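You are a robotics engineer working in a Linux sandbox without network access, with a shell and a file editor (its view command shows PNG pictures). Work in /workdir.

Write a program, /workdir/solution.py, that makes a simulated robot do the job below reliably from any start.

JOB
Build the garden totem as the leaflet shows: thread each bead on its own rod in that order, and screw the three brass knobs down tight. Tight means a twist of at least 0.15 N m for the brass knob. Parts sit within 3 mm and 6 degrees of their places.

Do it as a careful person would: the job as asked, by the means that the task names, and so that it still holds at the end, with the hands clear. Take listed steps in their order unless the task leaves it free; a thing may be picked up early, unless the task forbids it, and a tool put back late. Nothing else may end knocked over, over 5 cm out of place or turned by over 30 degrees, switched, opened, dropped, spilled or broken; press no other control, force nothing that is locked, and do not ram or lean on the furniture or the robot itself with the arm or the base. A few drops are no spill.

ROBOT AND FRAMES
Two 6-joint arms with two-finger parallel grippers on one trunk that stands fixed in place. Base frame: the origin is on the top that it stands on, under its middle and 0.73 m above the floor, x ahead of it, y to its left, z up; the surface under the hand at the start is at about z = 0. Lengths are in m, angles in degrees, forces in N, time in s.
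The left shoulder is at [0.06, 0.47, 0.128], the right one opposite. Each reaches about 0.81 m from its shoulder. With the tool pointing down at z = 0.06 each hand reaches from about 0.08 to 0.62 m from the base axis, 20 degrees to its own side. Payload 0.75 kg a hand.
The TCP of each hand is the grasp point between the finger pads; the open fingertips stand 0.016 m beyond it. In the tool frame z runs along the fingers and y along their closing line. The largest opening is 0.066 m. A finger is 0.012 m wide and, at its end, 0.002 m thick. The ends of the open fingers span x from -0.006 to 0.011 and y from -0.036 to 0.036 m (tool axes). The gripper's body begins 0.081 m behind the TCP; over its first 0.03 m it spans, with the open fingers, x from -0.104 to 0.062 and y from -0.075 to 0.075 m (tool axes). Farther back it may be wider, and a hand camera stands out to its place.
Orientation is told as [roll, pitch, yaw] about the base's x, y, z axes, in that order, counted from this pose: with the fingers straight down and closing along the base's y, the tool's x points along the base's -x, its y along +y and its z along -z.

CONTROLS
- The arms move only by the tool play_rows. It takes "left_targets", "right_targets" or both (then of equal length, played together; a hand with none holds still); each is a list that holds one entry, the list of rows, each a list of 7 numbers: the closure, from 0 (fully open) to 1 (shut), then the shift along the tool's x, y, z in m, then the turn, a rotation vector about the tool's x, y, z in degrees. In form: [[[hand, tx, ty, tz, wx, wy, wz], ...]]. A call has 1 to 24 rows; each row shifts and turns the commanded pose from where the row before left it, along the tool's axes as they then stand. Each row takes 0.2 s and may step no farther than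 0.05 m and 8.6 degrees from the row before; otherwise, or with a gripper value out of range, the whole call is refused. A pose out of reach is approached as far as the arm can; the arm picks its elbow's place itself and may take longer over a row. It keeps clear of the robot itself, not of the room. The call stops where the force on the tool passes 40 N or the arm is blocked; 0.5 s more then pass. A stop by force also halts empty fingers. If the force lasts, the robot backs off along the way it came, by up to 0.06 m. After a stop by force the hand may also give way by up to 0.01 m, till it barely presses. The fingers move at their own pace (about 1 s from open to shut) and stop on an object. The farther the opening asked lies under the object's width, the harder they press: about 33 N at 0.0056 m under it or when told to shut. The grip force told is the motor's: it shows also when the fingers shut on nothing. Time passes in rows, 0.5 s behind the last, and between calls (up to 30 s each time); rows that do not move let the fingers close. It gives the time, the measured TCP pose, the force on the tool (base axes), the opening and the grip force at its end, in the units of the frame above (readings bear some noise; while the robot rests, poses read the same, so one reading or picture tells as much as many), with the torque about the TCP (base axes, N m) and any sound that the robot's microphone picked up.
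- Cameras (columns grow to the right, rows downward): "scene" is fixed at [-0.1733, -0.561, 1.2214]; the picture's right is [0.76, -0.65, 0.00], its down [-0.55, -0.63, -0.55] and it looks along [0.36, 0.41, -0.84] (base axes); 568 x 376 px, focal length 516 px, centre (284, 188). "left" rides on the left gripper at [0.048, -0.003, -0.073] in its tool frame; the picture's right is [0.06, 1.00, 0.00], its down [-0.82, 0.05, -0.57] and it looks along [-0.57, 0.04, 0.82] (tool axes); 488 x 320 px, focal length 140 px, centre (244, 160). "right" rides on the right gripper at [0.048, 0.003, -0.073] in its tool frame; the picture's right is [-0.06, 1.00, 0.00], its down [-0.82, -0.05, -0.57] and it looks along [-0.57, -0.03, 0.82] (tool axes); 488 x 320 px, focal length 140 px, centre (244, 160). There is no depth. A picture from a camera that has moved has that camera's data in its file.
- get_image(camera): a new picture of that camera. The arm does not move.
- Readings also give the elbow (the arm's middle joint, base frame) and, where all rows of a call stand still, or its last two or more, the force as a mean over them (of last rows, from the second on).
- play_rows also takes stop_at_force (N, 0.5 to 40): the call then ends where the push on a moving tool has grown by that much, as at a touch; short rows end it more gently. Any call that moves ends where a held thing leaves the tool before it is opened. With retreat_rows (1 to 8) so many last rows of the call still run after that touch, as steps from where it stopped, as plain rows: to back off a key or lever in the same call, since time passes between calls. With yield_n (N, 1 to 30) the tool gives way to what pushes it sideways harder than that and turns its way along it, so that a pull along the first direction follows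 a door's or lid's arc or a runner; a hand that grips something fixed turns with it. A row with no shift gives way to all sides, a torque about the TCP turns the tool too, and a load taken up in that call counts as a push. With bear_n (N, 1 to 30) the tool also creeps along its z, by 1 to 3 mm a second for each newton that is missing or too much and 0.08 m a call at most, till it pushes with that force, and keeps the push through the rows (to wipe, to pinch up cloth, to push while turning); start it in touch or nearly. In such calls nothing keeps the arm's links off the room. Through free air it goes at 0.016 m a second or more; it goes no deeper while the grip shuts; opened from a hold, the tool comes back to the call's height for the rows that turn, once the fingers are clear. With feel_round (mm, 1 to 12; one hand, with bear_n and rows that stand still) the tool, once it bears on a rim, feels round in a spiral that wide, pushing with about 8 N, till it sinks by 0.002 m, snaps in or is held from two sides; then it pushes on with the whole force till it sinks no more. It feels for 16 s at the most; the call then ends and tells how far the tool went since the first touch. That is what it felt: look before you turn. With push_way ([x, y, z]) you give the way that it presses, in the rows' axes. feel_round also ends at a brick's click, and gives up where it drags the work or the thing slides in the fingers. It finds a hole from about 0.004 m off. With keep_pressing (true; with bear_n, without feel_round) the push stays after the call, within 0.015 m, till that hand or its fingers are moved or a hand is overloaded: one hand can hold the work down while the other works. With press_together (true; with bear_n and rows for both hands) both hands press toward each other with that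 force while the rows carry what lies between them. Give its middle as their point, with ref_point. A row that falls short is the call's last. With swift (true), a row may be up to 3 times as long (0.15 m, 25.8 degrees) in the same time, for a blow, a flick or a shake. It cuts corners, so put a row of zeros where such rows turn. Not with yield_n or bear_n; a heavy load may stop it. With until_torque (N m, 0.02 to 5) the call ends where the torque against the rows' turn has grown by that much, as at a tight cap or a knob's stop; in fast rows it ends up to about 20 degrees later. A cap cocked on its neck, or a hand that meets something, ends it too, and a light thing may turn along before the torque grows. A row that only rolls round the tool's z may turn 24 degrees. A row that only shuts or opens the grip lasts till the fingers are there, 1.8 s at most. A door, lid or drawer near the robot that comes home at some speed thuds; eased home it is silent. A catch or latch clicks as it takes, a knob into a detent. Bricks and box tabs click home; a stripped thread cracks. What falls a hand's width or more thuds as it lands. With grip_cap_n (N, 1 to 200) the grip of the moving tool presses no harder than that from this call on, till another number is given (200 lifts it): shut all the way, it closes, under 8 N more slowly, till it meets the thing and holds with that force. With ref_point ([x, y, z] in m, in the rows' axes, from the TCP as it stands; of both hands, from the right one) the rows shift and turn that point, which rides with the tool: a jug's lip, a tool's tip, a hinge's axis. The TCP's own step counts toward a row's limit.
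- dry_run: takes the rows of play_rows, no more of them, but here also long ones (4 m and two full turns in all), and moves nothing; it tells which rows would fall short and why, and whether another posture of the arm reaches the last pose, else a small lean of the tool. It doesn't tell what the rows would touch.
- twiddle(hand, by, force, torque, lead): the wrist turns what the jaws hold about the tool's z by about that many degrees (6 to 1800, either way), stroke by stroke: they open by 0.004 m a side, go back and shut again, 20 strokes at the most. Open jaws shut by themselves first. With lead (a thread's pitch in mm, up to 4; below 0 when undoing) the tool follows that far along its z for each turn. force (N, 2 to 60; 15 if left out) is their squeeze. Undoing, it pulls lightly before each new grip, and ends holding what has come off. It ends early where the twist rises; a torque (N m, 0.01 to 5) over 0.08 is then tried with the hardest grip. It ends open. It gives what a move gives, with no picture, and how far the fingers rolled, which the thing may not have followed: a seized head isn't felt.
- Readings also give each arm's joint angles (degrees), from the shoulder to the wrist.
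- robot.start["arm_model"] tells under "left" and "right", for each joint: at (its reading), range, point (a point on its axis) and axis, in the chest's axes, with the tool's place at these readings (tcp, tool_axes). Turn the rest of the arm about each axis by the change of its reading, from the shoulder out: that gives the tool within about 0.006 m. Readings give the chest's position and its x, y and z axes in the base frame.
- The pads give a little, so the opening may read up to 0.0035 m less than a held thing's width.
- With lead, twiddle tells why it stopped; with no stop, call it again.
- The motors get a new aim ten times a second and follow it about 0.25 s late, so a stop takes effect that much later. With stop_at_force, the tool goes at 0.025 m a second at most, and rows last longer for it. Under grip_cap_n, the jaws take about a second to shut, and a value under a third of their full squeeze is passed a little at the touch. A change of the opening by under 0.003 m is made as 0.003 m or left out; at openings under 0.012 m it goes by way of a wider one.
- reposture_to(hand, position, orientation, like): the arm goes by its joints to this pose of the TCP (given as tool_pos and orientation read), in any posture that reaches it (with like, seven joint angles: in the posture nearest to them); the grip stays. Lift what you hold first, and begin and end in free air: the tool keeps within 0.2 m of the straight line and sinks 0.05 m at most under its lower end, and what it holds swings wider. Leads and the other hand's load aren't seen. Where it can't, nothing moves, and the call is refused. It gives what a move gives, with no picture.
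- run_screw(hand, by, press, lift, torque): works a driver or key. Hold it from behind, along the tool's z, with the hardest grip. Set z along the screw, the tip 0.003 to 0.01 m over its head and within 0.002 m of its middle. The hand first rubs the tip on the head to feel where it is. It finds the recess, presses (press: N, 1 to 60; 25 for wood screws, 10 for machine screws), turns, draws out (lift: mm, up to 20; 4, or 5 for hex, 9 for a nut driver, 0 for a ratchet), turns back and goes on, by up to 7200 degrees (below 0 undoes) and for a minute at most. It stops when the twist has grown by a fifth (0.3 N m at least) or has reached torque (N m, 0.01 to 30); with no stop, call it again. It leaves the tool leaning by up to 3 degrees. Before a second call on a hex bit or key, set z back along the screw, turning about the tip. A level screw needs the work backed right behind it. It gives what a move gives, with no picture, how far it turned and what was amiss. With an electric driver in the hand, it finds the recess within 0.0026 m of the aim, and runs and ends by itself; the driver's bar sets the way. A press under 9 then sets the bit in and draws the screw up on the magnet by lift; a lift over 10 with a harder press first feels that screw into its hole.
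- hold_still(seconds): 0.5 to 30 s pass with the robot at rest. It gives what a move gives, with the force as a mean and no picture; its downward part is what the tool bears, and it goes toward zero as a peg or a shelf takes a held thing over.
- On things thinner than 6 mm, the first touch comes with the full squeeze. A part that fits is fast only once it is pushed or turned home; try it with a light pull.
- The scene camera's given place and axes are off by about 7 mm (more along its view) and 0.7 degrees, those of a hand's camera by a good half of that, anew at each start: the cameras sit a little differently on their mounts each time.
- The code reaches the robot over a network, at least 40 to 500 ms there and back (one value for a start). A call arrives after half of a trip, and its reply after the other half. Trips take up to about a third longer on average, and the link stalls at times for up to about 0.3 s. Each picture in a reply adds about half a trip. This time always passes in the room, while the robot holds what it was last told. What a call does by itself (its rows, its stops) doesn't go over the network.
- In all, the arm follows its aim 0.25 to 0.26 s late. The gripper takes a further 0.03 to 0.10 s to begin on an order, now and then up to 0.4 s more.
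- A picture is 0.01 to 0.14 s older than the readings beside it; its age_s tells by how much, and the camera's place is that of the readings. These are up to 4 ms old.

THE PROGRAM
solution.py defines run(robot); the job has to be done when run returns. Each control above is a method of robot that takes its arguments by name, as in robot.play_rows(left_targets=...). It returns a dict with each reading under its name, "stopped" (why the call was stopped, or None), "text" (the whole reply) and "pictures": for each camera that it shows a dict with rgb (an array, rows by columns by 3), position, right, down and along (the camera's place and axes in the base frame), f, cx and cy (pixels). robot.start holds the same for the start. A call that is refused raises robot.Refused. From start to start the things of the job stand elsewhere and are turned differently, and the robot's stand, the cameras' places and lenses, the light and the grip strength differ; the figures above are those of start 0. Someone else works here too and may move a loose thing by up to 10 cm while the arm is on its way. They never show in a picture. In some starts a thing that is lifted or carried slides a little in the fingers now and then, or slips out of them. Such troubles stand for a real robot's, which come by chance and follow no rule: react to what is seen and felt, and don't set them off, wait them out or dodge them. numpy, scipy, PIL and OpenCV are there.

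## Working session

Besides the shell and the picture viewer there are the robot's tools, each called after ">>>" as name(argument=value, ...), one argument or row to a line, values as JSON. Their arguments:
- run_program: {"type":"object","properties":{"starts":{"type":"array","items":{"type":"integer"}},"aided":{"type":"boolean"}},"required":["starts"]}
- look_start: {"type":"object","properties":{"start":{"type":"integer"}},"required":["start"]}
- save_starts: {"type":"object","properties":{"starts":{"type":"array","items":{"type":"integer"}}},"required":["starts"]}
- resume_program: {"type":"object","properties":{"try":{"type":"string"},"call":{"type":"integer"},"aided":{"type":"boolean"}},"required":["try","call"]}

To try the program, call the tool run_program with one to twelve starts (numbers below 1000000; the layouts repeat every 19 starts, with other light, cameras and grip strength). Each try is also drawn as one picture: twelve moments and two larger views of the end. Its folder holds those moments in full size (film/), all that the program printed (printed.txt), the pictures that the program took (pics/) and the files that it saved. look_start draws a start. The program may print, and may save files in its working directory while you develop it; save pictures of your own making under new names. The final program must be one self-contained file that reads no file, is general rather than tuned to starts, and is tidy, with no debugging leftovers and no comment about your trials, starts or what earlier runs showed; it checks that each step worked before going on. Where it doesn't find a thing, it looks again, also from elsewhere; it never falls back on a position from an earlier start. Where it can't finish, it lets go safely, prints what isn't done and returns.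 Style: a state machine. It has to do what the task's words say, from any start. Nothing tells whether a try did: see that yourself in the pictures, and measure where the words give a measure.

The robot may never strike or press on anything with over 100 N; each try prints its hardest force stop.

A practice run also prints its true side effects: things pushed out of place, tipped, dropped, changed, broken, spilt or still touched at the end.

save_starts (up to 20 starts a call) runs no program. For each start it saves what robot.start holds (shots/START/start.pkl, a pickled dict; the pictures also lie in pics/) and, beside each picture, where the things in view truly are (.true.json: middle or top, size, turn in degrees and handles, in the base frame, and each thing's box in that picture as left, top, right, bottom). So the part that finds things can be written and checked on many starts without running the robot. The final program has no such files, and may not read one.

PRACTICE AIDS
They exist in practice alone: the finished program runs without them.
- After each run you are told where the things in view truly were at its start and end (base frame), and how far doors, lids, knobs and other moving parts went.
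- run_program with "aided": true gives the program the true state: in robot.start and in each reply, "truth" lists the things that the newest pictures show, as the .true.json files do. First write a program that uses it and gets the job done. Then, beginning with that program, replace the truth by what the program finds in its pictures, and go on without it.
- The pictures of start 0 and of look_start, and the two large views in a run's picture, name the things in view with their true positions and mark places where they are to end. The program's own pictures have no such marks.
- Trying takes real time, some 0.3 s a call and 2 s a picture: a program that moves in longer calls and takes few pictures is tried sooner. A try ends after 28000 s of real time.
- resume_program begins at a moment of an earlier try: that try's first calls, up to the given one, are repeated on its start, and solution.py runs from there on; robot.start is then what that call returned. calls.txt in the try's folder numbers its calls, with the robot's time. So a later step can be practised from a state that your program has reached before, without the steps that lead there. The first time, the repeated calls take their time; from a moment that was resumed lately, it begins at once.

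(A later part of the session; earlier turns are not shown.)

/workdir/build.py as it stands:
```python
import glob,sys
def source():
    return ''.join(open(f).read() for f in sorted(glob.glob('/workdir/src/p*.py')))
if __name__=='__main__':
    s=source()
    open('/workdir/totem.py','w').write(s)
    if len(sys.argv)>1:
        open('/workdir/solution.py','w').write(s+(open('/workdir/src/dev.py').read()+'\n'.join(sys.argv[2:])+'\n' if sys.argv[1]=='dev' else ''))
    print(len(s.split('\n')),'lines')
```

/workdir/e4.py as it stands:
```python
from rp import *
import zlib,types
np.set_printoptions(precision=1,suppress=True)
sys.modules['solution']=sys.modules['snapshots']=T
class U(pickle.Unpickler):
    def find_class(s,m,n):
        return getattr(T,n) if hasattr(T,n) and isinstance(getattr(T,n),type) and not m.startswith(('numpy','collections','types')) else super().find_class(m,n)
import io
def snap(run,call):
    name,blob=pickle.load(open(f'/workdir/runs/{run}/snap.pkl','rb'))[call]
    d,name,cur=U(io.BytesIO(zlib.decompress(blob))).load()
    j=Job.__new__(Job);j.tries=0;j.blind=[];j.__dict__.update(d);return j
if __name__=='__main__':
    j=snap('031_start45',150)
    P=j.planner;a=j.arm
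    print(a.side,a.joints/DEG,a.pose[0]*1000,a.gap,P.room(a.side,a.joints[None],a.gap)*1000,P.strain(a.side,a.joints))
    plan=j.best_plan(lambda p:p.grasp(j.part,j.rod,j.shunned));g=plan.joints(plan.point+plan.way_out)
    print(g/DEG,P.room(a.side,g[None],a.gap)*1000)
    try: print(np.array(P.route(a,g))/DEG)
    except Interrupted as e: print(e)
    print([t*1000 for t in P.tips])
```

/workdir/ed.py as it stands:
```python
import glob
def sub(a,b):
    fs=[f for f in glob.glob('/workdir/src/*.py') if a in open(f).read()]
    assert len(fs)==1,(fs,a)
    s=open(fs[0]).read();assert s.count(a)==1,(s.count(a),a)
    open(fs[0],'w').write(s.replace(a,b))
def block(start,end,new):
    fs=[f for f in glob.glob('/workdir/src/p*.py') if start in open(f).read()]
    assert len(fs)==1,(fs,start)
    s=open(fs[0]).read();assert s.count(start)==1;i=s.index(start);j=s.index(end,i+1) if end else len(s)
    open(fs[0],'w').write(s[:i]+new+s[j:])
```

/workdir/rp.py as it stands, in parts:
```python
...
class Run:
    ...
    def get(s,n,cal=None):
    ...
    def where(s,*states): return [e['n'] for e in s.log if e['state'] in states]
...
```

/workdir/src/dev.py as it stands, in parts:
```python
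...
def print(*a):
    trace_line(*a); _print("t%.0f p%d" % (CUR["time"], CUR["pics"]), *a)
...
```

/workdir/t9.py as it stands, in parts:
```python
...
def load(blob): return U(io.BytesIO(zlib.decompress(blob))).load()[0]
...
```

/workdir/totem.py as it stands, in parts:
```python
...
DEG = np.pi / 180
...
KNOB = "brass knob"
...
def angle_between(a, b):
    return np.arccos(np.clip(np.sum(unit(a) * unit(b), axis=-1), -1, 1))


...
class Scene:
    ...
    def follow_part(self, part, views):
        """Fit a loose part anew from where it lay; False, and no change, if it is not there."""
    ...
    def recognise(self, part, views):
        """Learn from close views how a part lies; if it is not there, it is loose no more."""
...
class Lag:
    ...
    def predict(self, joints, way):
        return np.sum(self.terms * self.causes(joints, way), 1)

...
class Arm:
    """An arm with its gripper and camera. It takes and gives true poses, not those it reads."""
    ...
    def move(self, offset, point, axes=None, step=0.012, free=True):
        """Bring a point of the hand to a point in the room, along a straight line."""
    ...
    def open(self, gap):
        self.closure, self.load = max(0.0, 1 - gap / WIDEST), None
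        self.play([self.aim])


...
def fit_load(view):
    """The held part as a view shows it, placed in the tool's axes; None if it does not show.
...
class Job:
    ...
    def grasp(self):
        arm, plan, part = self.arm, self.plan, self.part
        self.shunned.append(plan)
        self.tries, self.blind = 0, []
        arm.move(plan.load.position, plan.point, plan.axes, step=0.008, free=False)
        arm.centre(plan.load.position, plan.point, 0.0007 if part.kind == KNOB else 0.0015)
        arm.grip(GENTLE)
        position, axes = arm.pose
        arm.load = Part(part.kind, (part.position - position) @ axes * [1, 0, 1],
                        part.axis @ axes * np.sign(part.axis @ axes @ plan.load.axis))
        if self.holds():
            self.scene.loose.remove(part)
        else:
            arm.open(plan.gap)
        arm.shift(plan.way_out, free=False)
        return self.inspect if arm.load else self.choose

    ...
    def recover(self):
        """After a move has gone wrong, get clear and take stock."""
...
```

```bash
cd /workdir; cat > e_.py <<'E'
from ed import *
sub('''        self.tries, self.blind = 0, []
        arm.move(plan.load.position, plan.point, plan.axes, step=0.008, free=False)''','''        self.tries, self.blind = 0, []
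        arm.move(plan.load.position, plan.point, plan.axes, step=0.006, free=False)''')
E
python e_.py; python build.py; cat > g10.py <<'E'
from rp import *
from e4 import snap
np.set_printoptions(precision=1,suppress=True)
class Rb:
    class Refused(Exception): pass
def play(self,aims,**o):
    self.aim=aims[-1];self.reading=self.aim-self.lag.predict(self.aim,np.zeros(6));return None
Arm.play=play;Arm.renew_aim=lambda s:None
for run,n in (('051_start73',95),('051_start73',122),('051_start57',295)):
    R=Run(run);SN=pickle.load(open(f'runs/{run}/snap.pkl','rb'));e=R.log[n-1]
    c=max(c for c in SN if SN[c][0]=='thread' and c<e['call']);j=snap(run,c);j.robot=Rb
    Arm.look=lambda s:R.get(n)[0]
    st=j.thread
    for _ in range(2):
        try: st=st();print(run,n,st.__name__)
        except Interrupted as x: print('interrupted',x);st=j.recover();print(st.__name__,st().__name__)
# loads
for d in sorted(glob.glob('runs/051*')):
    R=Run(d[5:]);out=[]
    for n in R.where('inspect','aim'):
        v,S=R.get(n)
        if v.load and v.load.kind==KNOB:
            p=fit_load(v);out.append('%s%d %s>%s %d'%(v.entry['state'][0],n,v.load.position[[0,2]]*1000,p and p.position[[0,2]]*1000,angle_between(p.axis,v.load.axis)/DEG if p else -1))
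    print(d[14:],' | '.join(out[:8]))
R=Run('051_start57');v,S=R.get(91);print(S.follow_part(S.part,[v]))
for ns in ((92,93),(104,105),(107,108),(152,153)):
    V=[R.get(n)[0] for n in ns];S=R.get(ns[0])[1];print(S.recognise(S.part,V),S.part.tilt/DEG)
E
python g10.py
```

```text
2084 lines
051_start73 95 catch_thread
interrupted the knob has not caught the thread
choose inspect
051_start73 122 catch_thread
051_start73 122 regrip
051_start57 295 catch_thread
051_start57 295 regrip
57 i276 [-0.9  7.8]>[-0.9  8.7] 0 | a277 [-0.7  8.5]>[-0.7  8.8] 0 | i287 [ 0.6 10.5]>[ 3.2 12.1] 110 | i292 [0.3 6.7]>[0.3 8.5] 0 | a293 [0.3 8.5]>[0.3 8.5] 0 | i306 [ 0.1 10.1]>[3.9 9.7] 14 | i311 [2.4 7.1]>[2.4 8.2] 0 | i325 [-0.8 10.2]>[-0.8 10.8] 0
63 i124 [-1.7  9.1]>[-1.7 11.5] 0 | i129 [-0.4  7.6]>[-0.4  7.8] 0 | a130 [-0.   7.2]>[-0.   7.1] 0 | i144 [0.1 6.8]>[0.1 8. ] 0 | a145 [1.3 6.5]>[1.3 6.7] 0 | i160 [-0.8  7.5]>[-0.8  7.5] 0 | i165 [-2.   8.2]>[-2.   7.5] 0 | i170 [-0.8  7.5]>[-0.8  7.7] 0
66 i110 [-0.2  5.5]>[-0.2  4.8] 0 | i115 [0.  6.9]>[0.  6.7] 0 | a116 [0.2 6.4]>[0.2 5.9] 0 | i126 [0.4 6.3]>[0.4 5.8] 0 | i131 [0.9 5.6]>[0.9 5.6] 0 | a132 [1.1 5.3]>[1.1 5. ] 0 | i147 [1.1 8.1]>[1.1 3.2] 0 | i152 [-1.1  8.2]>[-1.1  8.1] 0
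67 i154 [0.4 8.3]>[0.4 8.8] 0 | i159 [-0.5  6.9]>[-0.5  7.7] 0 | a160 [-0.6  7.9]>[-0.6  7.7] 0 | i177 [2.  8.9]>[2.  5.5] 0 | i182 [ 1.9 12.4]>[ 1.9 11.4] 0 | i187 [-2.4 11.8]>[4.  9.4] 58 | i195 [-0.6 10. ]>[-0.6  9. ] 0 | i200 [0.7 7.3]>[0.7 7.1] 0
68 i135 [-0.8  7.5]>[-0.8  9.4] 0 | a136 [0.4 7.8]>[0.4 7.7] 0 | i157 [-0.   6.5]>[-0.   7.6] 0 | i162 [1.1 5.9]>[1.1 5.5] 0 | a163 [1.1 5.5]>[1.1 5.6] 0 | i176 [0.3 7. ]>[0.3 7.4] 0 | a177 [-0.1  8.1]>[-0.1  7.2] 0
69 i95 [0.2 4.8]>[0.2 6.1] 0 | a96 [0.5 5.6]>[0.5 5.6] 0 | i109 [-0.3  5.9]>[-0.3  7.3] 0 | i114 [0.  6.8]>[0.  8.2] 0 | a115 [1.  6.8]>[1.  6.8] 0 | i133 [0.1 6.8]>[3.2 6.1] 0 | i138 [-0.1  6.7]>[-0.1  6.4] 0 | a139 [-0.2  6.5]>[-0.2  6.2] 0
70 i101 [-0.4  6.6]>[-0.4  4. ] 0 | i106 [-0.2  6.4]>[-0.2  6.9] 0 | a107 [-0.5  7.3]>[-0.5  7.1] 0 | i123 [-0.5  6.7]>[-0.5  5.8] 0 | a124 [-0.3  5.5]>[-0.3  5.6] 0 | i137 [ 0.2 14.9]>[ 0.2 13.3] 0 | i142 [-0.2  6.3]>[-0.2  6. ] 0 | a143 [-0.4  6.3]>[-0.4  6.4] 0
71 i111 [-0.5  7.5]>[-0.5  7.2] 0 | a112 [-0.9  7.7]>[-0.9  7.3] 0 | i127 [2.2 7.6]>[2.2 6.6] 0 | i132 [0.4 6.2]>[0.4 4.8] 0 | i136 [-1.1 13.3]>[-1.1  9.9] 0 | i141 [1.2 7.6]>[1.2 6.5] 0 | a142 [0.2 7.8]>[0.2 7.6] 0 | i165 [ 0.4 13.2]>[ 0.4 14.8] 0
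72 i118 [0.6 5.9]>[0.6 6.9] 0 | i123 [-0.5  7.2]>[-0.5  7.1] 0 | a124 [-0.3  6.9]>[-0.3  6.8] 0 | i136 [-0.4 12.6]>[-0.4  9.9] 0 | i141 [-0.1  6.2]>[-0.1  5.6] 0 | a142 [-0.   5.4]>[-0.   5.4] 0 | i154 [0.6 6.5]>[0.6 6.7] 0 | i159 [0.5 6.9]>[0.5 7.1] 0
73 i93 [0.4 7.3]>[0.4 8. ] 0 | a94 [0.1 8.3]>[0.1 8.3] 0 | i115 [-0.2  8.7]>[-0.2 -3.6] 0 | i120 [-0.5  6.6]>[-0.5  7.4] 0 | a121 [-1.5  8.9]>[-1.5  8.3] 0 | i137 [0.3 9.1]>[0.3 9.3] 0 | a138 [0.1 9.7]>[0.1 9.5] 0 | i151 [-0.8 12.9]>[-0.8 14.7] 0
74 i106 [-0.2  8.7]>[-0.2  7.3] 0 | a107 [-0.9  8.5]>[-0.9  8.4] 0 | i126 [-0.2  9.2]>[-0.2  8. ] 0 | i131 [-0.9  7.6]>[-0.9  7.5] 0 | a132 [-0.9  7.5]>[-0.9  7.1] 0 | i144 [ 2.2 10.2]>[2.2 9.2] 0 | i149 [0.7 8.7]>[0.7 8.7] 0 | a150 [1.  8.4]>[1.  8.3] 0
75 i107 [-0.8  6.2]>[-0.8  6.8] 0 | a108 [-1.4  7.8]>[-1.4  7.3] 0 | i121 [3.  4.7]>[-0.3  4.6] 0 | i126 [-0.5  7.6]>[-0.5  6.7] 0 | i131 [-0.9  5.3]>[-0.9  6.4] 0 | a132 [-1.   6.6]>[-1.   6.1] 0 | i145 [ 1.1 10.7]>[1.1 6.8] 0 | i150 [1.8 7.3]>[1.8 7.8] 0
True
True 0.08953512228836753
True 0.09482524901468381
True 0.13146214728899028
False 58.03408788116493
```

```bash
cd /workdir; python build.py dev; python -c "import solution; print('ok')"; cp -r src src_052
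```

```text
2084 lines
ok
```

>>> run_program(
  starts=[76,77,78,79,80,81,82,83,84,85,86,87],
)

```text
start 76: the program ran to its end; ended at 3637 s after 1817 calls; force stops 0; side effects: totem knob on the floor; picture: runs/052_start76/film.png
truly, at the start (base frame, m): totem base middle [0.285, 0.023, 0.101], turned 35.0 degrees; disc bead middle [0.35, 0.349, 0.021], turned 90.0 degrees; round bead middle [0.237, -0.252, 0.026], turned -128.0 degrees; tapered bead middle [0.237, -0.386, 0.012], turned 77.0 degrees; disc bead middle [0.469, 0.267, 0.021], turned 86.0 degrees; barrel bead middle [0.193, 0.289, 0.018], turned -10.0 degrees; barrel bead middle [0.284, 0.233, 0.025], turned -95.0 degrees; disc bead middle [0.478, -0.151, 0.021], turned 4.0 degrees; round bead middle [0.295, -0.173, 0.026], turned -4.0 degrees; tapered bead middle [0.255, 0.302, 0.024], turned -101.0 degrees; disc bead middle [0.496, -0.241, 0.018], turned -74.0 degrees; round bead middle [0.421, -0.35, 0.026], turned -24.0 degrees; round bead middle [0.35, 0.267, 0.026], turned 90.0 degrees; disc bead middle [0.442, 0.386, 0.021], turned 93.0 degrees; tapered bead middle [0.343, -0.327, 0.024], turned -17.0 degrees; barrel bead middle [0.418, -0.297, 0.025], turned -87.0 degrees
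truly, at the end (base frame, m): totem base middle [0.287, 0.027, 0.101], turned 32.0 degrees; disc bead middle [0.22, -0.015, 0.051], turned 30.0 degrees; disc bead middle [0.22, -0.016, 0.119], turned 69.0 degrees; barrel bead middle [0.22, -0.016, 0.14], turned 83.0 degrees; disc bead middle [0.287, 0.027, 0.077], turned -17.0 degrees; round bead middle [0.288, 0.027, 0.099], turned 135.0 degrees; tapered bead middle [0.288, 0.027, 0.125], turned -149.0 degrees; disc bead middle [0.288, 0.027, 0.145], turned -50.0 degrees; round bead middle [0.288, 0.027, 0.167], turned -16.0 degrees; round bead middle [0.356, 0.069, 0.056], turned 31.0 degrees; disc bead middle [0.356, 0.069, 0.078], turned 86.0 degrees; tapered bead middle [0.356, 0.069, 0.098], turned -166.0 degrees; barrel bead middle [0.356, 0.069, 0.123], turned -96.0 degrees; tapered bead middle [0.356, 0.069, 0.147], turned 105.0 degrees; brass knob middle [0.355, 0.069, 0.17], turned 5.0 degrees; blue t-shirt middle [0.328, -0.576, 0.032], its own corners (two of the hem, then the upper outer ends) [[0.249, -0.58, 0.001], [0.321, -0.572, 0.001], [0.377, -0.674, 0.001], [0.273, -0.499, 0.001]], the middle of its top edge [0.412, -0.598, 0.005], 20% lying open
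t472 p51     ! 471.5 [] stopped in row 4 (right hand): it sank and bears again, or is held from two sides; the commanded pose is now t
t1014 p94     ! 1014.4 ['heard: thud'] None
t1018 p94     ! 1017.8 ['heard: thud, thud'] None
t1018 p95 regrip: the knob does not show on its rod
t1144 p109 catch_thread: the knob has not caught the thread
t1169 p112 catch_thread: the knob has not caught the thread
t1197 p115     ! 1196.7 ['heard: thud, thud'] None
t1197 p116 regrip: the knob does not show on its rod
t1230 p121 approach: there is no way to grasp the part
t1238 p123 approach: there is no way to grasp the part
t3637 p660 Not done: rod 1 from the left lacks all from the brass knob on.
t3637 p660 Not done: rod 2 from the left lacks all from the brass knob on.
t3637 p660 END t3637 c1819 p660 cpu269 {2} [5, 6, 6] grip 33.7

start 77: the program ran to its end; ended at 1842 s after 808 calls; force stops 0; side effects: none; picture: runs/052_start77/film.png
truly, at the start (base frame, m): totem base middle [0.28, 0.02, 0.1], turned -177.0 degrees; disc bead middle [0.35, 0.349, 0.021], turned 90.0 degrees; round bead middle [0.193, -0.301, 0.014], turned 153.0 degrees; tapered bead middle [0.282, -0.254, 0.024], turned -164.0 degrees; disc bead middle [0.473, 0.241, 0.021], turned 32.0 degrees; barrel bead middle [0.26, 0.185, 0.025], turned 90.0 degrees; barrel bead middle [0.245, 0.25, 0.025], turned 136.0 degrees; disc bead middle [0.442, -0.114, 0.021], turned 94.0 degrees; round bead middle [0.277, -0.144, 0.026], turned 175.0 degrees; tapered bead middle [0.26, 0.349, 0.024], turned 90.0 degrees; disc bead middle [0.461, -0.285, 0.021], turned 54.0 degrees; round bead middle [0.294, -0.079, 0.026], turned 115.0 degrees; round bead middle [0.306, 0.264, 0.026], turned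 -157.0 degrees; disc bead middle [0.431, 0.402, 0.018], turned 46.0 degrees; tapered bead middle [0.354, -0.385, 0.013], turned -167.0 degrees; barrel bead middle [0.35, -0.319, 0.025], turned 90.0 degrees
truly, at the end (base frame, m): totem base middle [0.28, 0.032, 0.1], turned -178.0 degrees; disc bead middle [0.36, 0.034, 0.05], turned 63.0 degrees; round bead middle [0.361, 0.033, 0.073], turned 76.0 degrees; tapered bead middle [0.36, 0.033, 0.098], turned -126.0 degrees; disc bead middle [0.36, 0.034, 0.118], turned 4.0 degrees; barrel bead middle [0.36, 0.033, 0.14], turned 91.0 degrees; disc bead middle [0.281, 0.032, 0.075], turned 86.0 degrees; round bead middle [0.28, 0.031, 0.098], turned 176.0 degrees; tapered bead middle [0.28, 0.032, 0.123], turned 69.0 degrees; disc bead middle [0.279, 0.032, 0.143], turned 89.0 degrees; round bead middle [0.279, 0.032, 0.166], turned 89.0 degrees; disc bead middle [0.201, 0.029, 0.076], turned 4.0 degrees; tapered bead middle [0.2, 0.03, 0.096], turned -33.0 degrees; barrel bead middle [0.2, 0.03, 0.121], turned -172.0 degrees; tapered bead middle [0.2, 0.03, 0.145], turned -34.0 degrees; brass knob middle [0.279, 0.032, 0.19], turned 13.0 degrees
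t944 p84     ! 943.9 [] stopped in row 4 (right hand): it sank and bears again, or is held from two sides; the commanded pose is now t
t1841 p154 END t1841 c810 p154 cpu52 {0, 1, 2} [6, 7, 6] grip 33.5

start 78: the program ran to its end; ended at 1651 s after 780 calls; force stops 0; side effects: none; picture: runs/052_start78/film.png
truly, at the start (base frame, m): totem base middle [0.276, -0.006, 0.1], turned -156.0 degrees; disc bead middle [0.338, 0.336, 0.021], turned 112.0 degrees; round bead middle [0.223, -0.418, 0.014], turned 9.0 degrees; tapered bead middle [0.168, -0.246, 0.012], turned -148.0 degrees; disc bead middle [0.465, 0.307, 0.021], turned 108.0 degrees; barrel bead middle [0.218, 0.147, 0.025], turned 54.0 degrees; barrel bead middle [0.227, 0.249, 0.025], turned -69.0 degrees; disc bead middle [0.47, -0.121, 0.021], turned 65.0 degrees; round bead middle [0.345, -0.267, 0.026], turned -125.0 degrees; tapered bead middle [0.237, 0.371, 0.024], turned 153.0 degrees; disc bead middle [0.346, -0.336, 0.021], turned -178.0 degrees; round bead middle [0.412, -0.33, 0.026], turned -131.0 degrees; round bead middle [0.35, 0.267, 0.026], turned 90.0 degrees; disc bead middle [0.344, 0.176, 0.021], turned -93.0 degrees; tapered bead middle [0.35, -0.155, 0.024], turned 90.0 degrees; barrel bead middle [0.269, -0.206, 0.025], turned 43.0 degrees
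truly, at the end (base frame, m): totem base middle [0.267, -0.019, 0.1], turned -152.0 degrees; disc bead middle [0.339, 0.018, 0.051], turned 151.0 degrees; round bead middle [0.338, 0.018, 0.073], turned -103.0 degrees; disc bead middle [0.337, 0.018, 0.118], turned 104.0 degrees; barrel bead middle [0.337, 0.018, 0.14], turned 44.0 degrees; barrel bead middle [0.267, -0.019, 0.054], turned -72.0 degrees; disc bead middle [0.267, -0.019, 0.075], turned 69.0 degrees; round bead middle [0.267, -0.019, 0.098], turned -93.0 degrees; tapered bead middle [0.266, -0.019, 0.123], turned 23.0 degrees; disc bead middle [0.266, -0.019, 0.143], turned 151.0 degrees; round bead middle [0.266, -0.019, 0.166], turned -96.0 degrees; round bead middle [0.197, -0.057, 0.054], turned 29.0 degrees; disc bead middle [0.197, -0.057, 0.076], turned -82.0 degrees; tapered bead middle [0.196, -0.057, 0.096], turned 75.0 degrees; barrel bead middle [0.196, -0.056, 0.121], turned 33.0 degrees; tapered bead middle [0.195, -0.056, 0.145], turned -79.0 degrees
t931 p90 catch_thread: the knob has not caught the thread
t954 p93 catch_thread: the knob has not caught the thread
t1651 p142 END t1651 c782 p142 cpu44 {0, 1, 2} [6, 7, 6] grip 33.9

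start 79: the program ran to its end; ended at 2643 s after 1234 calls; force stops 0; side effects: none; picture: runs/052_start79/film.png
truly, at the start (base frame, m): totem base middle [0.31, 0.015, 0.101], turned -90.0 degrees; disc bead middle [0.35, 0.349, 0.021], turned 90.0 degrees; round bead middle [0.222, -0.265, 0.026], turned 70.0 degrees; tapered bead middle [0.287, -0.238, 0.024], turned 175.0 degrees; disc bead middle [0.506, 0.302, 0.015], turned -99.0 degrees; barrel bead middle [0.187, 0.27, 0.015], turned 90.0 degrees; barrel bead middle [0.26, 0.267, 0.025], turned 90.0 degrees; disc bead middle [0.423, 0.027, 0.021], turned -132.0 degrees; round bead middle [0.26, -0.155, 0.026], turned 90.0 degrees; tapered bead middle [0.259, 0.333, 0.024], turned 46.0 degrees; disc bead middle [0.426, -0.275, 0.021], turned 57.0 degrees; round bead middle [0.34, -0.361, 0.026], turned 179.0 degrees; round bead middle [0.35, 0.267, 0.026], turned 90.0 degrees; disc bead middle [0.412, 0.256, 0.021], turned 0.0 degrees; tapered bead middle [0.395, -0.382, 0.014], turned 2.0 degrees; barrel bead middle [0.341, -0.165, 0.025], turned -146.0 degrees
truly, at the end (base frame, m): totem base middle [0.325, 0.018, 0.101], turned -82.0 degrees; disc bead middle [0.313, 0.097, 0.05], turned 93.0 degrees; round bead middle [0.314, 0.097, 0.073], turned 141.0 degrees; tapered bead middle [0.313, 0.097, 0.098], turned -167.0 degrees; disc bead middle [0.313, 0.097, 0.118], turned 157.0 degrees; barrel bead middle [0.314, 0.097, 0.14], turned -98.0 degrees; barrel bead middle [0.325, 0.017, 0.055], turned 21.0 degrees; disc bead middle [0.325, 0.018, 0.076], turned 145.0 degrees; round bead middle [0.325, 0.018, 0.099], turned 58.0 degrees; tapered bead middle [0.325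, 0.018, 0.124], turned -53.0 degrees; disc bead middle [0.325, 0.018, 0.144], turned 90.0 degrees; round bead middle [0.324, 0.018, 0.167], turned 17.0 degrees; round bead middle [0.336, -0.061, 0.056], turned -134.0 degrees; disc bead middle [0.336, -0.061, 0.078], turned 158.0 degrees; tapered bead middle [0.336, -0.061, 0.098], turned 115.0 degrees; barrel bead middle [0.336, -0.061, 0.123], turned -158.0 degrees
t420 p46     ! 419.7 [] stopped in row 8 (left hand): the held thing left the tool; the commanded pose is now the measured one
t420 p46 grasp: stopped in row 8 (left hand): the held thing left the tool; the commanded pose is now the measured one
t1047 p111     ! 1047.0 [] stopped in row 10 (right hand): the held thing left the tool; the commanded pose is now the measured one
t1047 p111 grasp: stopped in row 10 (right hand): the held thing left the tool; the commanded pose is now the measured one
t1284 p153     ! 1284.0 ['heard: thud'] None
t1884 p209 catch_thread: the knob has not caught the thread
t1909 p212 catch_thread: the knob has not caught the thread
t1939 p215 catch_thread: the knob has not caught the thread
t2111 p228 regrip: the knob does not show on its rod
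t2428 p256 catch_thread: the knob has not caught the thread
t2642 p267 END t2642 c1236 p267 cpu95 {0, 1, 2} [6, 7, 6] grip 31.6

start 80: the program ran to its end; ended at 2394 s after 1130 calls; force stops 0; side effects: none; picture: runs/052_start80/film.png
truly, at the start (base frame, m): totem base middle [0.275, -0.01, 0.101], turned 35.0 degrees; disc bead middle [0.305, 0.356, 0.021], turned -1.0 degrees; round bead middle [0.29, -0.345, 0.026], turned -178.0 degrees; tapered bead middle [0.23, -0.287, 0.024], turned -17.0 degrees; disc bead middle [0.339, 0.188, 0.021], turned -107.0 degrees; barrel bead middle [0.181, 0.296, 0.015], turned -90.0 degrees; barrel bead middle [0.287, 0.293, 0.025], turned 154.0 degrees; disc bead middle [0.44, -0.155, 0.021], turned 90.0 degrees; round bead middle [0.465, -0.223, 0.026], turned 103.0 degrees; tapered bead middle [0.228, 0.359, 0.024], turned -114.0 degrees; disc bead middle [0.444, -0.298, 0.021], turned -169.0 degrees; round bead middle [0.371, -0.249, 0.026], turned -46.0 degrees; round bead middle [0.35, 0.267, 0.026], turned 90.0 degrees; disc bead middle [0.445, 0.352, 0.021], turned 19.0 degrees; tapered bead middle [0.325, -0.159, 0.024], turned 165.0 degrees; barrel bead middle [0.429, -0.394, 0.015], turned -1.0 degrees
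truly, at the end (base frame, m): totem base middle [0.281, -0.024, 0.101], turned 29.0 degrees; disc bead middle [0.211, -0.062, 0.05], turned -60.0 degrees; round bead middle [0.211, -0.062, 0.073], turned -163.0 degrees; tapered bead middle [0.21, -0.062, 0.098], turned -55.0 degrees; disc bead middle [0.21, -0.062, 0.118], turned 17.0 degrees; barrel bead middle [0.211, -0.061, 0.14], turned -2.0 degrees; barrel bead middle [0.282, -0.024, 0.055], turned 115.0 degrees; disc bead middle [0.281, -0.024, 0.077], turned 97.0 degrees; round bead middle [0.281, -0.024, 0.099], turned -49.0 degrees; tapered bead middle [0.281, -0.024, 0.125], turned -56.0 degrees; disc bead middle [0.281, -0.024, 0.145], turned 155.0 degrees; round bead middle [0.281, -0.024, 0.167], turned -157.0 degrees; round bead middle [0.352, 0.015, 0.056], turned 20.0 degrees; disc bead middle [0.351, 0.014, 0.078], turned -104.0 degrees; tapered bead middle [0.352, 0.014, 0.098], turned 166.0 degrees; barrel bead middle [0.352, 0.014, 0.123], turned -126.0 degrees
t1115 p121     ! 1115.1 [] stopped in row 11 (right hand): the held thing left the tool; the commanded pose is now the measured one
t1115 p121 grasp: stopped in row 11 (right hand): the held thing left the tool; the commanded pose is now the measured one
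t1202 p135     ! 1202.4 [] stopped in row 4 (right hand): it sank and bears again, or is held from two sides; the commanded pose is now t
t1936 p191 catch_thread: the knob has not caught the thread
t1966 p194 catch_thread: the knob has not caught the thread
t1992 p197 catch_thread: the knob has not caught the thread
t2066 p205 catch_thread: the knob has not caught the thread
t2146 p213 catch_thread: the knob has not caught the thread
t2266 p227 catch_thread: the knob has not caught the thread
t2294 p230 catch_thread: the knob has not caught the thread
t2394 p242 Not done: rod 2 from the left lacks all from the brass knob on.
t2394 p242 END t2394 c1132 p242 cpu97 {0, 2} [6, 6, 6] grip 33.6

start 81: the program ran to its end; ended at 1612 s after 787 calls; force stops 0; side effects: none; picture: runs/052_start81/film.png
truly, at the start (base frame, m): totem base middle [0.269, 0.019, 0.1], turned 175.0 degrees; disc bead middle [0.35, 0.349, 0.021], turned 90.0 degrees; round bead middle [0.214, -0.357, 0.026], turned -123.0 degrees; tapered bead middle [0.276, -0.39, 0.012], turned 2.0 degrees; disc bead middle [0.472, 0.314, 0.021], turned 168.0 degrees; barrel bead middle [0.193, 0.111, 0.018], turned -73.0 degrees; barrel bead middle [0.266, 0.237, 0.025], turned 102.0 degrees; disc bead middle [0.46, -0.126, 0.021], turned -88.0 degrees; round bead middle [0.292, -0.216, 0.026], turned -59.0 degrees; tapered bead middle [0.282, 0.339, 0.024], turned -60.0 degrees; disc bead middle [0.44, -0.237, 0.021], turned 90.0 degrees; round bead middle [0.35, -0.237, 0.026], turned 90.0 degrees; round bead middle [0.344, 0.238, 0.026], turned -53.0 degrees; disc bead middle [0.2, 0.399, 0.016], turned 104.0 degrees; tapered bead middle [0.245, -0.09, 0.024], turned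 11.0 degrees; barrel bead middle [0.426, -0.331, 0.025], turned 160.0 degrees
truly, at the end (base frame, m): totem base middle [0.267, 0.024, 0.1], turned -179.0 degrees; disc bead middle [0.347, 0.026, 0.05], turned 60.0 degrees; round bead middle [0.347, 0.026, 0.073], turned 120.0 degrees; tapered bead middle [0.348, 0.025, 0.098], turned 22.0 degrees; disc bead middle [0.347, 0.025, 0.118], turned 115.0 degrees; barrel bead middle [0.347, 0.025, 0.14], turned -47.0 degrees; barrel bead middle [0.268, 0.023, 0.054], turned 94.0 degrees; disc bead middle [0.268, 0.023, 0.075], turned -83.0 degrees; round bead middle [0.267, 0.023, 0.098], turned -28.0 degrees; tapered bead middle [0.267, 0.023, 0.123], turned -71.0 degrees; disc bead middle [0.267, 0.023, 0.143], turned 123.0 degrees; round bead middle [0.266, 0.024, 0.166], turned 110.0 degrees; round bead middle [0.188, 0.023, 0.054], turned -48.0 degrees; disc bead middle [0.188, 0.023, 0.076], turned -17.0 degrees; tapered bead middle [0.187, 0.023, 0.096], turned -10.0 degrees; barrel bead middle [0.187, 0.022, 0.121], turned -128.0 degrees
t528 p60     ! 527.6 [] stopped in row 4 (right hand): it sank and bears again, or is held from two sides; the commanded pose is now t
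t1612 p151 END t1612 c789 p151 cpu55 {0, 1, 2} [6, 7, 6] grip 33.8

start 82: the program ran to its end; ended at 2279 s after 1044 calls; force stops 0; side effects: none; picture: runs/052_start82/film.png
truly, at the start (base frame, m): totem base middle [0.254, 0.02, 0.101], turned 110.0 degrees; disc bead middle [0.35, 0.349, 0.021], turned 90.0 degrees; round bead middle [0.267, -0.393, 0.014], turned 156.0 degrees; tapered bead middle [0.19, -0.297, 0.013], turned 88.0 degrees; disc bead middle [0.43, 0.318, 0.021], turned 176.0 degrees; barrel bead middle [0.195, 0.181, 0.018], turned -129.0 degrees; barrel bead middle [0.303, 0.265, 0.025], turned -96.0 degrees; disc bead middle [0.44, -0.155, 0.021], turned 90.0 degrees; round bead middle [0.291, -0.202, 0.026], turned -135.0 degrees; tapered bead middle [0.282, 0.327, 0.024], turned -75.0 degrees; disc bead middle [0.498, -0.252, 0.017], turned -127.0 degrees; round bead middle [0.398, -0.257, 0.026], turned -65.0 degrees; round bead middle [0.35, 0.267, 0.026], turned 90.0 degrees; disc bead middle [0.35, 0.185, 0.021], turned 90.0 degrees; tapered bead middle [0.346, -0.33, 0.024], turned 42.0 degrees; barrel bead middle [0.44, -0.332, 0.025], turned 39.0 degrees
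truly, at the end (base frame, m): totem base middle [0.248, 0.017, 0.101], turned 104.0 degrees; disc bead middle [0.267, -0.06, 0.05], turned 95.0 degrees; round bead middle [0.267, -0.062, 0.073], turned 90.0 degrees; tapered bead middle [0.267, -0.061, 0.098], turned -19.0 degrees; disc bead middle [0.267, -0.061, 0.118], turned 127.0 degrees; barrel bead middle [0.267, -0.062, 0.14], turned 115.0 degrees; disc bead middle [0.248, 0.017, 0.076], turned -177.0 degrees; round bead middle [0.248, 0.017, 0.099], turned -26.0 degrees; tapered bead middle [0.248, 0.016, 0.124], turned -93.0 degrees; disc bead middle [0.248, 0.017, 0.144], turned -109.0 degrees; round bead middle [0.248, 0.017, 0.167], turned 8.0 degrees; disc bead middle [0.23, 0.094, 0.078], turned 94.0 degrees; tapered bead middle [0.23, 0.094, 0.098], turned 94.0 degrees; barrel bead middle [0.23, 0.095, 0.123], turned 77.0 degrees; tapered bead middle [0.23, 0.095, 0.147], turned -27.0 degrees; brass knob middle [0.248, 0.017, 0.191], turned 96.0 degrees
t155 p23     ! 155.1 ['heard: thud'] None
t1144 p106     ! 1143.6 [] stopped in row 6 (right hand): the held thing left the tool; the commanded pose is now the measured one
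t1144 p106 catch_thread: stopped in row 6 (right hand): the held thing left the tool; the commanded pose is now the measured one
t1267 p116     ! 1267.0 ['heard: thud'] None
t1962 p173 catch_thread: the knob has not caught the thread
t1988 p176 catch_thread: the knob has not caught the thread
t2013 p179 catch_thread: the knob has not caught the thread
t2279 p196 END t2279 c1046 p196 cpu65 {0, 1, 2} [6, 7, 6] grip 24.7

start 83: the program ran to its end; ended at 2403 s after 1110 calls; force stops 0; side effects: none; picture: runs/052_start83/film.png
truly, at the start (base frame, m): totem base middle [0.204, 0.024, 0.1], turned -170.0 degrees; disc bead middle [0.3, 0.349, 0.021], turned 90.0 degrees; round bead middle [0.242, -0.358, 0.026], turned 109.0 degrees; tapered bead middle [0.149, -0.247, 0.018], turned -171.0 degrees; disc bead middle [0.418, 0.38, 0.021], turned -131.0 degrees; barrel bead middle [0.18, 0.185, 0.025], turned 60.0 degrees; barrel bead middle [0.228, 0.244, 0.025], turned -18.0 degrees; disc bead middle [0.374, -0.138, 0.021], turned 124.0 degrees; round bead middle [0.37, -0.348, 0.026], turned -155.0 degrees; tapered bead middle [0.198, 0.356, 0.024], turned -79.0 degrees; disc bead middle [0.39, -0.279, 0.021], turned 89.0 degrees; round bead middle [0.282, -0.24, 0.026], turned 116.0 degrees; round bead middle [0.303, 0.242, 0.026], turned -177.0 degrees; disc bead middle [0.3, 0.185, 0.021], turned 90.0 degrees; tapered bead middle [0.251, -0.154, 0.024], turned 44.0 degrees; barrel bead middle [0.3, -0.319, 0.025], turned 90.0 degrees
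truly, at the end (base frame, m): totem base middle [0.255, -0.004, 0.101], turned -148.0 degrees; disc bead middle [0.323, 0.038, 0.05], turned 109.0 degrees; round bead middle [0.323, 0.038, 0.073], turned -130.0 degrees; disc bead middle [0.323, 0.039, 0.118], turned 141.0 degrees; barrel bead middle [0.323, 0.038, 0.14], turned 101.0 degrees; barrel bead middle [0.255, -0.005, 0.055], turned -21.0 degrees; disc bead middle [0.255, -0.005, 0.076], turned 76.0 degrees; round bead middle [0.255, -0.005, 0.099], turned -117.0 degrees; tapered bead middle [0.255, -0.005, 0.124], turned -68.0 degrees; disc bead middle [0.255, -0.005, 0.144], turned 117.0 degrees; round bead middle [0.255, -0.005, 0.167], turned 112.0 degrees; round bead middle [0.187, -0.046, 0.056], turned -71.0 degrees; disc bead middle [0.187, -0.047, 0.079], turned 162.0 degrees; tapered bead middle [0.187, -0.047, 0.099], turned 66.0 degrees; tapered bead middle [0.187, -0.047, 0.148], turned -122.0 degrees; brass knob middle [0.274, -0.112, 0.025], turned 80.0 degrees
t754 p82     ! 753.7 [] stopped in row 4 (left hand): it sank and bears again, or is held from two sides; the commanded pose is now th
t1197 p128 catch_thread: the knob has not caught the thread
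t1227 p131 catch_thread: the knob has not caught the thread
t1257 p134 catch_thread: the knob has not caught the thread
t1333 p142 catch_thread: the knob has not caught the thread
t1630 p164 regrip: the knob does not show on its rod
t1654 p167 regrip: the knob does not show on its rod
t1676 p170 regrip: the knob does not show on its rod
t1705 p173 regrip: the knob is not in the hand as it should be
t1728 p176 regrip: the knob does not show on its rod
t1750 p179 regrip: the knob does not show on its rod
t1774 p182 regrip: the knob does not show on its rod
t1796 p185 regrip: the knob does not show on its rod
t1819 p188 regrip: the knob does not show on its rod
t1841 p191 regrip: the knob does not show on its rod
t1864 p194 regrip: the knob does not show on its rod
t1887 p197 regrip: the knob does not show on its rod
t1910 p200 regrip: the knob does not show on its rod
t1932 p203 regrip: the knob does not show on its rod
t1955 p206 regrip: the knob does not show on its rod
t2178 p229     ! 2177.7 ['heard: thud'] None
t2403 p241 Not done: rod 3 from the left has a knob that is not known to be tight.
t2403 p241 END t2403 c1112 p241 cpu90 {0, 1} [6, 7, 6] grip 25.8

start 84: the program ran to its end; ended at 2074 s after 843 calls; force stops 0; side effects: none; picture: runs/052_start84/film.png
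truly, at the start (base frame, m): totem base middle [0.31, 0.065, 0.101], turned -90.0 degrees; disc bead middle [0.314, 0.388, 0.021], turned -144.0 degrees; round bead middle [0.169, -0.202, 0.014], turned 170.0 degrees; tapered bead middle [0.183, -0.315, 0.012], turned 139.0 degrees; disc bead middle [0.456, 0.37, 0.021], turned -53.0 degrees; barrel bead middle [0.212, 0.198, 0.025], turned -24.0 degrees; barrel bead middle [0.218, 0.347, 0.025], turned 3.0 degrees; disc bead middle [0.41, -0.083, 0.021], turned -25.0 degrees; round bead middle [0.26, -0.105, 0.026], turned 90.0 degrees; tapered bead middle [0.226, 0.423, 0.024], turned 150.0 degrees; disc bead middle [0.327, -0.309, 0.021], turned -14.0 degrees; round bead middle [0.318, -0.126, 0.026], turned 175.0 degrees; round bead middle [0.35, 0.317, 0.026], turned 90.0 degrees; disc bead middle [0.35, 0.235, 0.021], turned 90.0 degrees; tapered bead middle [0.436, -0.261, 0.024], turned 88.0 degrees; barrel bead middle [0.364, -0.195, 0.025], turned -113.0 degrees
truly, at the end (base frame, m): totem base middle [0.318, 0.07, 0.101], turned -87.0 degrees; disc bead middle [0.314, 0.149, 0.118], turned -91.0 degrees; barrel bead middle [0.314, 0.15, 0.14], turned 29.0 degrees; disc bead middle [0.318, 0.07, 0.076], turned -21.0 degrees; round bead middle [0.317, 0.07, 0.099], turned 111.0 degrees; tapered bead middle [0.318, 0.069, 0.124], turned 55.0 degrees; disc bead middle [0.317, 0.07, 0.144], turned 18.0 degrees; round bead middle [0.317, 0.07, 0.167], turned -166.0 degrees; round bead middle [0.321, -0.01, 0.056], turned 10.0 degrees; disc bead middle [0.321, -0.01, 0.078], turned 52.0 degrees; tapered bead middle [0.322, -0.01, 0.098], turned 104.0 degrees; barrel bead middle [0.321, -0.01, 0.123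], turned -114.0 degrees; tapered bead middle [0.322, -0.01, 0.147], turned -20.0 degrees; brass knob middle [0.314, 0.15, 0.164], turned 142.0 degrees; brass knob middle [0.318, 0.07, 0.191], turned 172.0 degrees; brass knob middle [0.321, -0.01, 0.17], turned 130.0 degrees
t684 p58     ! 683.6 [] stopped in row 10 (right hand): the held thing left the tool; the commanded pose is now the measured one
t684 p58 grasp: stopped in row 10 (right hand): the held thing left the tool; the commanded pose is now the measured one
t1536 p124 catch_thread: the knob has not caught the thread
t1566 p127 catch_thread: the knob has not caught the thread
t1867 p144 catch_thread: the knob has not caught the thread
t1904 p147 catch_thread: the knob has not caught the thread
t2073 p157 END t2073 c845 p157 cpu49 {0, 1, 2} [6, 7, 6] grip 33.5

start 85: the program ran to its end; ended at 2714 s after 1509 calls; force stops 0; side effects: none; picture: runs/052_start85/film.png
truly, at the start (base frame, m): totem base middle [0.31, 0.015, 0.101], turned -90.0 degrees; disc bead middle [0.327, 0.378, 0.021], turned -83.0 degrees; round bead middle [0.26, -0.319, 0.026], turned 90.0 degrees; tapered bead middle [0.29, -0.262, 0.024], turned -101.0 degrees; disc bead middle [0.472, 0.267, 0.021], turned 1.0 degrees; barrel bead middle [0.213, 0.226, 0.025], turned 80.0 degrees; barrel bead middle [0.26, 0.267, 0.025], turned 90.0 degrees; disc bead middle [0.455, -0.138, 0.021], turned -84.0 degrees; round bead middle [0.373, -0.258, 0.026], turned 170.0 degrees; tapered bead middle [0.231, 0.331, 0.024], turned -54.0 degrees; disc bead middle [0.467, -0.286, 0.021], turned 116.0 degrees; round bead middle [0.32, -0.173, 0.026], turned 15.0 degrees; round bead middle [0.343, 0.285, 0.026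], turned -152.0 degrees; disc bead middle [0.35, 0.185, 0.021], turned 90.0 degrees; tapered bead middle [0.323, -0.377, 0.017], turned 77.0 degrees; barrel bead middle [0.392, -0.328, 0.025], turned -44.0 degrees
truly, at the end (base frame, m): totem base middle [0.334, 0.013, 0.101], turned -107.0 degrees; disc bead middle [0.357, 0.089, 0.05], turned -107.0 degrees; round bead middle [0.356, 0.089, 0.073], turned 29.0 degrees; tapered bead middle [0.357, 0.089, 0.098], turned -119.0 degrees; disc bead middle [0.357, 0.089, 0.118], turned -28.0 degrees; barrel bead middle [0.357, 0.089, 0.14], turned 80.0 degrees; disc bead middle [0.334, 0.013, 0.076], turned -96.0 degrees; round bead middle [0.334, 0.013, 0.099], turned 143.0 degrees; tapered bead middle [0.334, 0.013, 0.124], turned -44.0 degrees; disc bead middle [0.334, 0.013, 0.144], turned 166.0 degrees; round bead middle [0.334, 0.013, 0.167], turned 16.0 degrees; round bead middle [0.311, -0.063, 0.056], turned -45.0 degrees; disc bead middle [0.312, -0.063, 0.078], turned 82.0 degrees; tapered bead middle [0.312, -0.064, 0.098], turned 90.0 degrees; barrel bead middle [0.312, -0.063, 0.123], turned -21.0 degrees; tapered bead middle [0.312, -0.064, 0.147], turned 174.0 degrees
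t790 p78     ! 789.6 [] stopped in row 4 (right hand): it sank and bears again, or is held from two sides; the commanded pose is now t
t933 p93     ! 933.2 [] stopped in row 4 (left hand): it sank and bears again, or is held from two sides; the commanded pose is now th
t1328 p123 regrip: the knob does not show on its rod
t1477 p135 regrip: the knob does not show on its rod
t1797 p161 catch_thread: the knob has not caught the thread
t2248 p203 regrip: the knob does not show on its rod
t2559 p220     ! 2559.2 [] stopped in row 1 (left hand): the held thing left the tool; the commanded pose is now the measured one
t2612 p224 regrip: the knob does not get tight
t2714 p231 END t2714 c1511 p231 cpu82 {0, 1, 2} [6, 7, 6] grip 20.8

start 86: the program ran to its end; ended at 2241 s after 1136 calls; force stops 0; side effects: none; picture: runs/052_start86/film.png
truly, at the start (base frame, m): totem base middle [0.31, 0.015, 0.101], turned -90.0 degrees; disc bead middle [0.35, 0.349, 0.021], turned 90.0 degrees; round bead middle [0.188, -0.293, 0.014], turned 14.0 degrees; tapered bead middle [0.251, -0.339, 0.024], turned 9.0 degrees; disc bead middle [0.419, 0.264, 0.021], turned -178.0 degrees; barrel bead middle [0.188, 0.17, 0.013], turned -77.0 degrees; barrel bead middle [0.224, 0.29, 0.025], turned 55.0 degrees; disc bead middle [0.41, -0.023, 0.021], turned -71.0 degrees; round bead middle [0.449, -0.32, 0.026], turned 142.0 degrees; tapered bead middle [0.26, 0.349, 0.024], turned 90.0 degrees; disc bead middle [0.345, -0.32, 0.021], turned 59.0 degrees; round bead middle [0.455, -0.222, 0.026], turned 176.0 degrees; round bead middle [0.35, 0.267, 0.026], turned 90.0 degrees; disc bead middle [0.439, 0.351, 0.021], turned -7.0 degrees; tapered bead middle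 [0.364, -0.21, 0.024], turned -107.0 degrees; barrel bead middle [0.274, -0.17, 0.025], turned -136.0 degrees
truly, at the end (base frame, m): totem base middle [0.32, 0.023, 0.101], turned -98.0 degrees; disc bead middle [0.331, 0.102, 0.05], turned 79.0 degrees; round bead middle [0.332, 0.102, 0.073], turned -65.0 degrees; tapered bead middle [0.331, 0.102, 0.098], turned -29.0 degrees; disc bead middle [0.331, 0.102, 0.118], turned 130.0 degrees; barrel bead middle [0.331, 0.102, 0.14], turned -86.0 degrees; disc bead middle [0.319, 0.023, 0.076], turned -33.0 degrees; round bead middle [0.32, 0.022, 0.099], turned 166.0 degrees; tapered bead middle [0.32, 0.022, 0.124], turned 65.0 degrees; disc bead middle [0.32, 0.023, 0.144], turned 90.0 degrees; round bead middle [0.32, 0.022, 0.167], turned -167.0 degrees; round bead middle [0.309, -0.057, 0.056], turned 92.0 degrees; disc bead middle [0.309, -0.056, 0.079], turned 8.0 degrees; tapered bead middle [0.309, -0.056, 0.099], turned -100.0 degrees; barrel bead middle [0.309, -0.057, 0.123], turned -114.0 degrees; tapered bead middle [0.309, -0.056, 0.148], turned 22.0 degrees
t1237 p121 regrip: the knob does not show on its rod
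t1579 p162     ! 1579.3 [] stopped in row 3 (right hand): the held thing left the tool; the commanded pose is now the measured one
t1579 p162 grasp: stopped in row 3 (right hand): the held thing left the tool; the commanded pose is now the measured one
t1767 p183 catch_thread: the knob has not caught the thread
t1794 p186 catch_thread: the knob has not caught the thread
t1817 p189 catch_thread: the knob has not caught the thread
t2162 p231 approach: there is no way to grasp the part
t2171 p233 approach: there is no way to grasp the part
t2180 p235 approach: there is no way to grasp the part
t2188 p237 approach: there is no way to grasp the part
t2240 p242 Not done: rod 3 from the left lacks all from the brass knob on.
t2240 p242 END t2240 c1138 p242 cpu106 {0, 1} [6, 7, 5] grip 32.6

start 87: the program ran to its end; ended at 2002 s after 1029 calls; force stops 0; side effects: none; picture: runs/052_start87/film.png
truly, at the start (base frame, m): totem base middle [0.217, 0.024, 0.101], turned 42.0 degrees; disc bead middle [0.3, 0.349, 0.021], turned 90.0 degrees; round bead middle [0.199, -0.393, 0.014], turned 164.0 degrees; tapered bead middle [0.134, -0.316, 0.012], turned 102.0 degrees; disc bead middle [0.407, 0.346, 0.021], turned -151.0 degrees; barrel bead middle [0.138, 0.262, 0.013], turned -42.0 degrees; barrel bead middle [0.21, 0.267, 0.025], turned 90.0 degrees; disc bead middle [0.419, -0.17, 0.021], turned -156.0 degrees; round bead middle [0.21, -0.155, 0.026], turned 90.0 degrees; tapered bead middle [0.207, 0.379, 0.024], turned -114.0 degrees; disc bead middle [0.365, -0.324, 0.021], turned 10.0 degrees; round bead middle [0.272, -0.304, 0.026], turned 74.0 degrees; round bead middle [0.281, 0.275, 0.026], turned 164.0 degrees; disc bead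 middle [0.259, 0.186, 0.021], turned -135.0 degrees; tapered bead middle [0.313, -0.234, 0.024], turned 148.0 degrees; barrel bead middle [0.477, -0.311, 0.015], turned -86.0 degrees
truly, at the end (base frame, m): totem base middle [0.233, 0.028, 0.101], turned 46.0 degrees; disc bead middle [0.178, -0.029, 0.051], turned -99.0 degrees; round bead middle [0.178, -0.029, 0.073], turned -21.0 degrees; tapered bead middle [0.199, 0.016, 0.054], turned -8.0 degrees; disc bead middle [0.407, 0.346, 0.021], turned -151.0 degrees; barrel bead middle [0.138, 0.262, 0.013], turned -42.0 degrees; disc bead middle [0.234, 0.028, 0.076], turned 169.0 degrees; round bead middle [0.234, 0.028, 0.099], turned 41.0 degrees; tapered bead middle [0.234, 0.028, 0.124], turned -86.0 degrees; disc bead middle [0.234, 0.028, 0.144], turned -35.0 degrees; round bead middle [0.234, 0.028, 0.167], turned 14.0 degrees; disc bead middle [0.289, 0.086, 0.078], turned 170.0 degrees; tapered bead middle [0.29, 0.085, 0.098], turned 167.0 degrees; barrel bead middle [0.29, 0.086, 0.123], turned -26.0 degrees; tapered bead middle [0.289, 0.086, 0.147], turned -118.0 degrees; brass knob middle [0.289, 0.085, 0.17], turned -162.0 degrees
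t630 p73     ! 630.3 [] stopped in row 4 (right hand): it sank and bears again, or is held from two sides; the commanded pose is now t
t678 p78 approach: there is no way to grasp the part
t690 p80 approach: there is no way to grasp the part
t704 p82 approach: there is no way to grasp the part
t716 p84 approach: there is no way to grasp the part
t730 p86 approach: there is no way to grasp the part
t742 p88 approach: there is no way to grasp the part
t758 p90 approach: there is no way to grasp the part
t770 p92 approach: there is no way to grasp the part
t876 p99     ! 875.9 [] stopped in row 4 (right hand): it sank and bears again, or is held from two sides; the commanded pose is now t
t876 p99 thread: the bead does not go on the rod
t962 p109 approach: there is no way to grasp the part
t974 p111 approach: there is no way to grasp the part
t1133 p129 examine: there is no clear way
t1147 p131 approach: there is no way to grasp the part
t1254 p141 approach: there is no way to grasp the part
t1268 p143 approach: there is no way to grasp the part
t1332 p149 approach: there is no way to grasp the part
t1708 p175 regrip: the knob does not get tight
t2002 p199 Not done: rod 1 from the left lacks all from the brown tapered on.
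t2002 p199 END t2002 c1031 p199 cpu75 {1, 2} [2, 7, 6] grip 23.9
```

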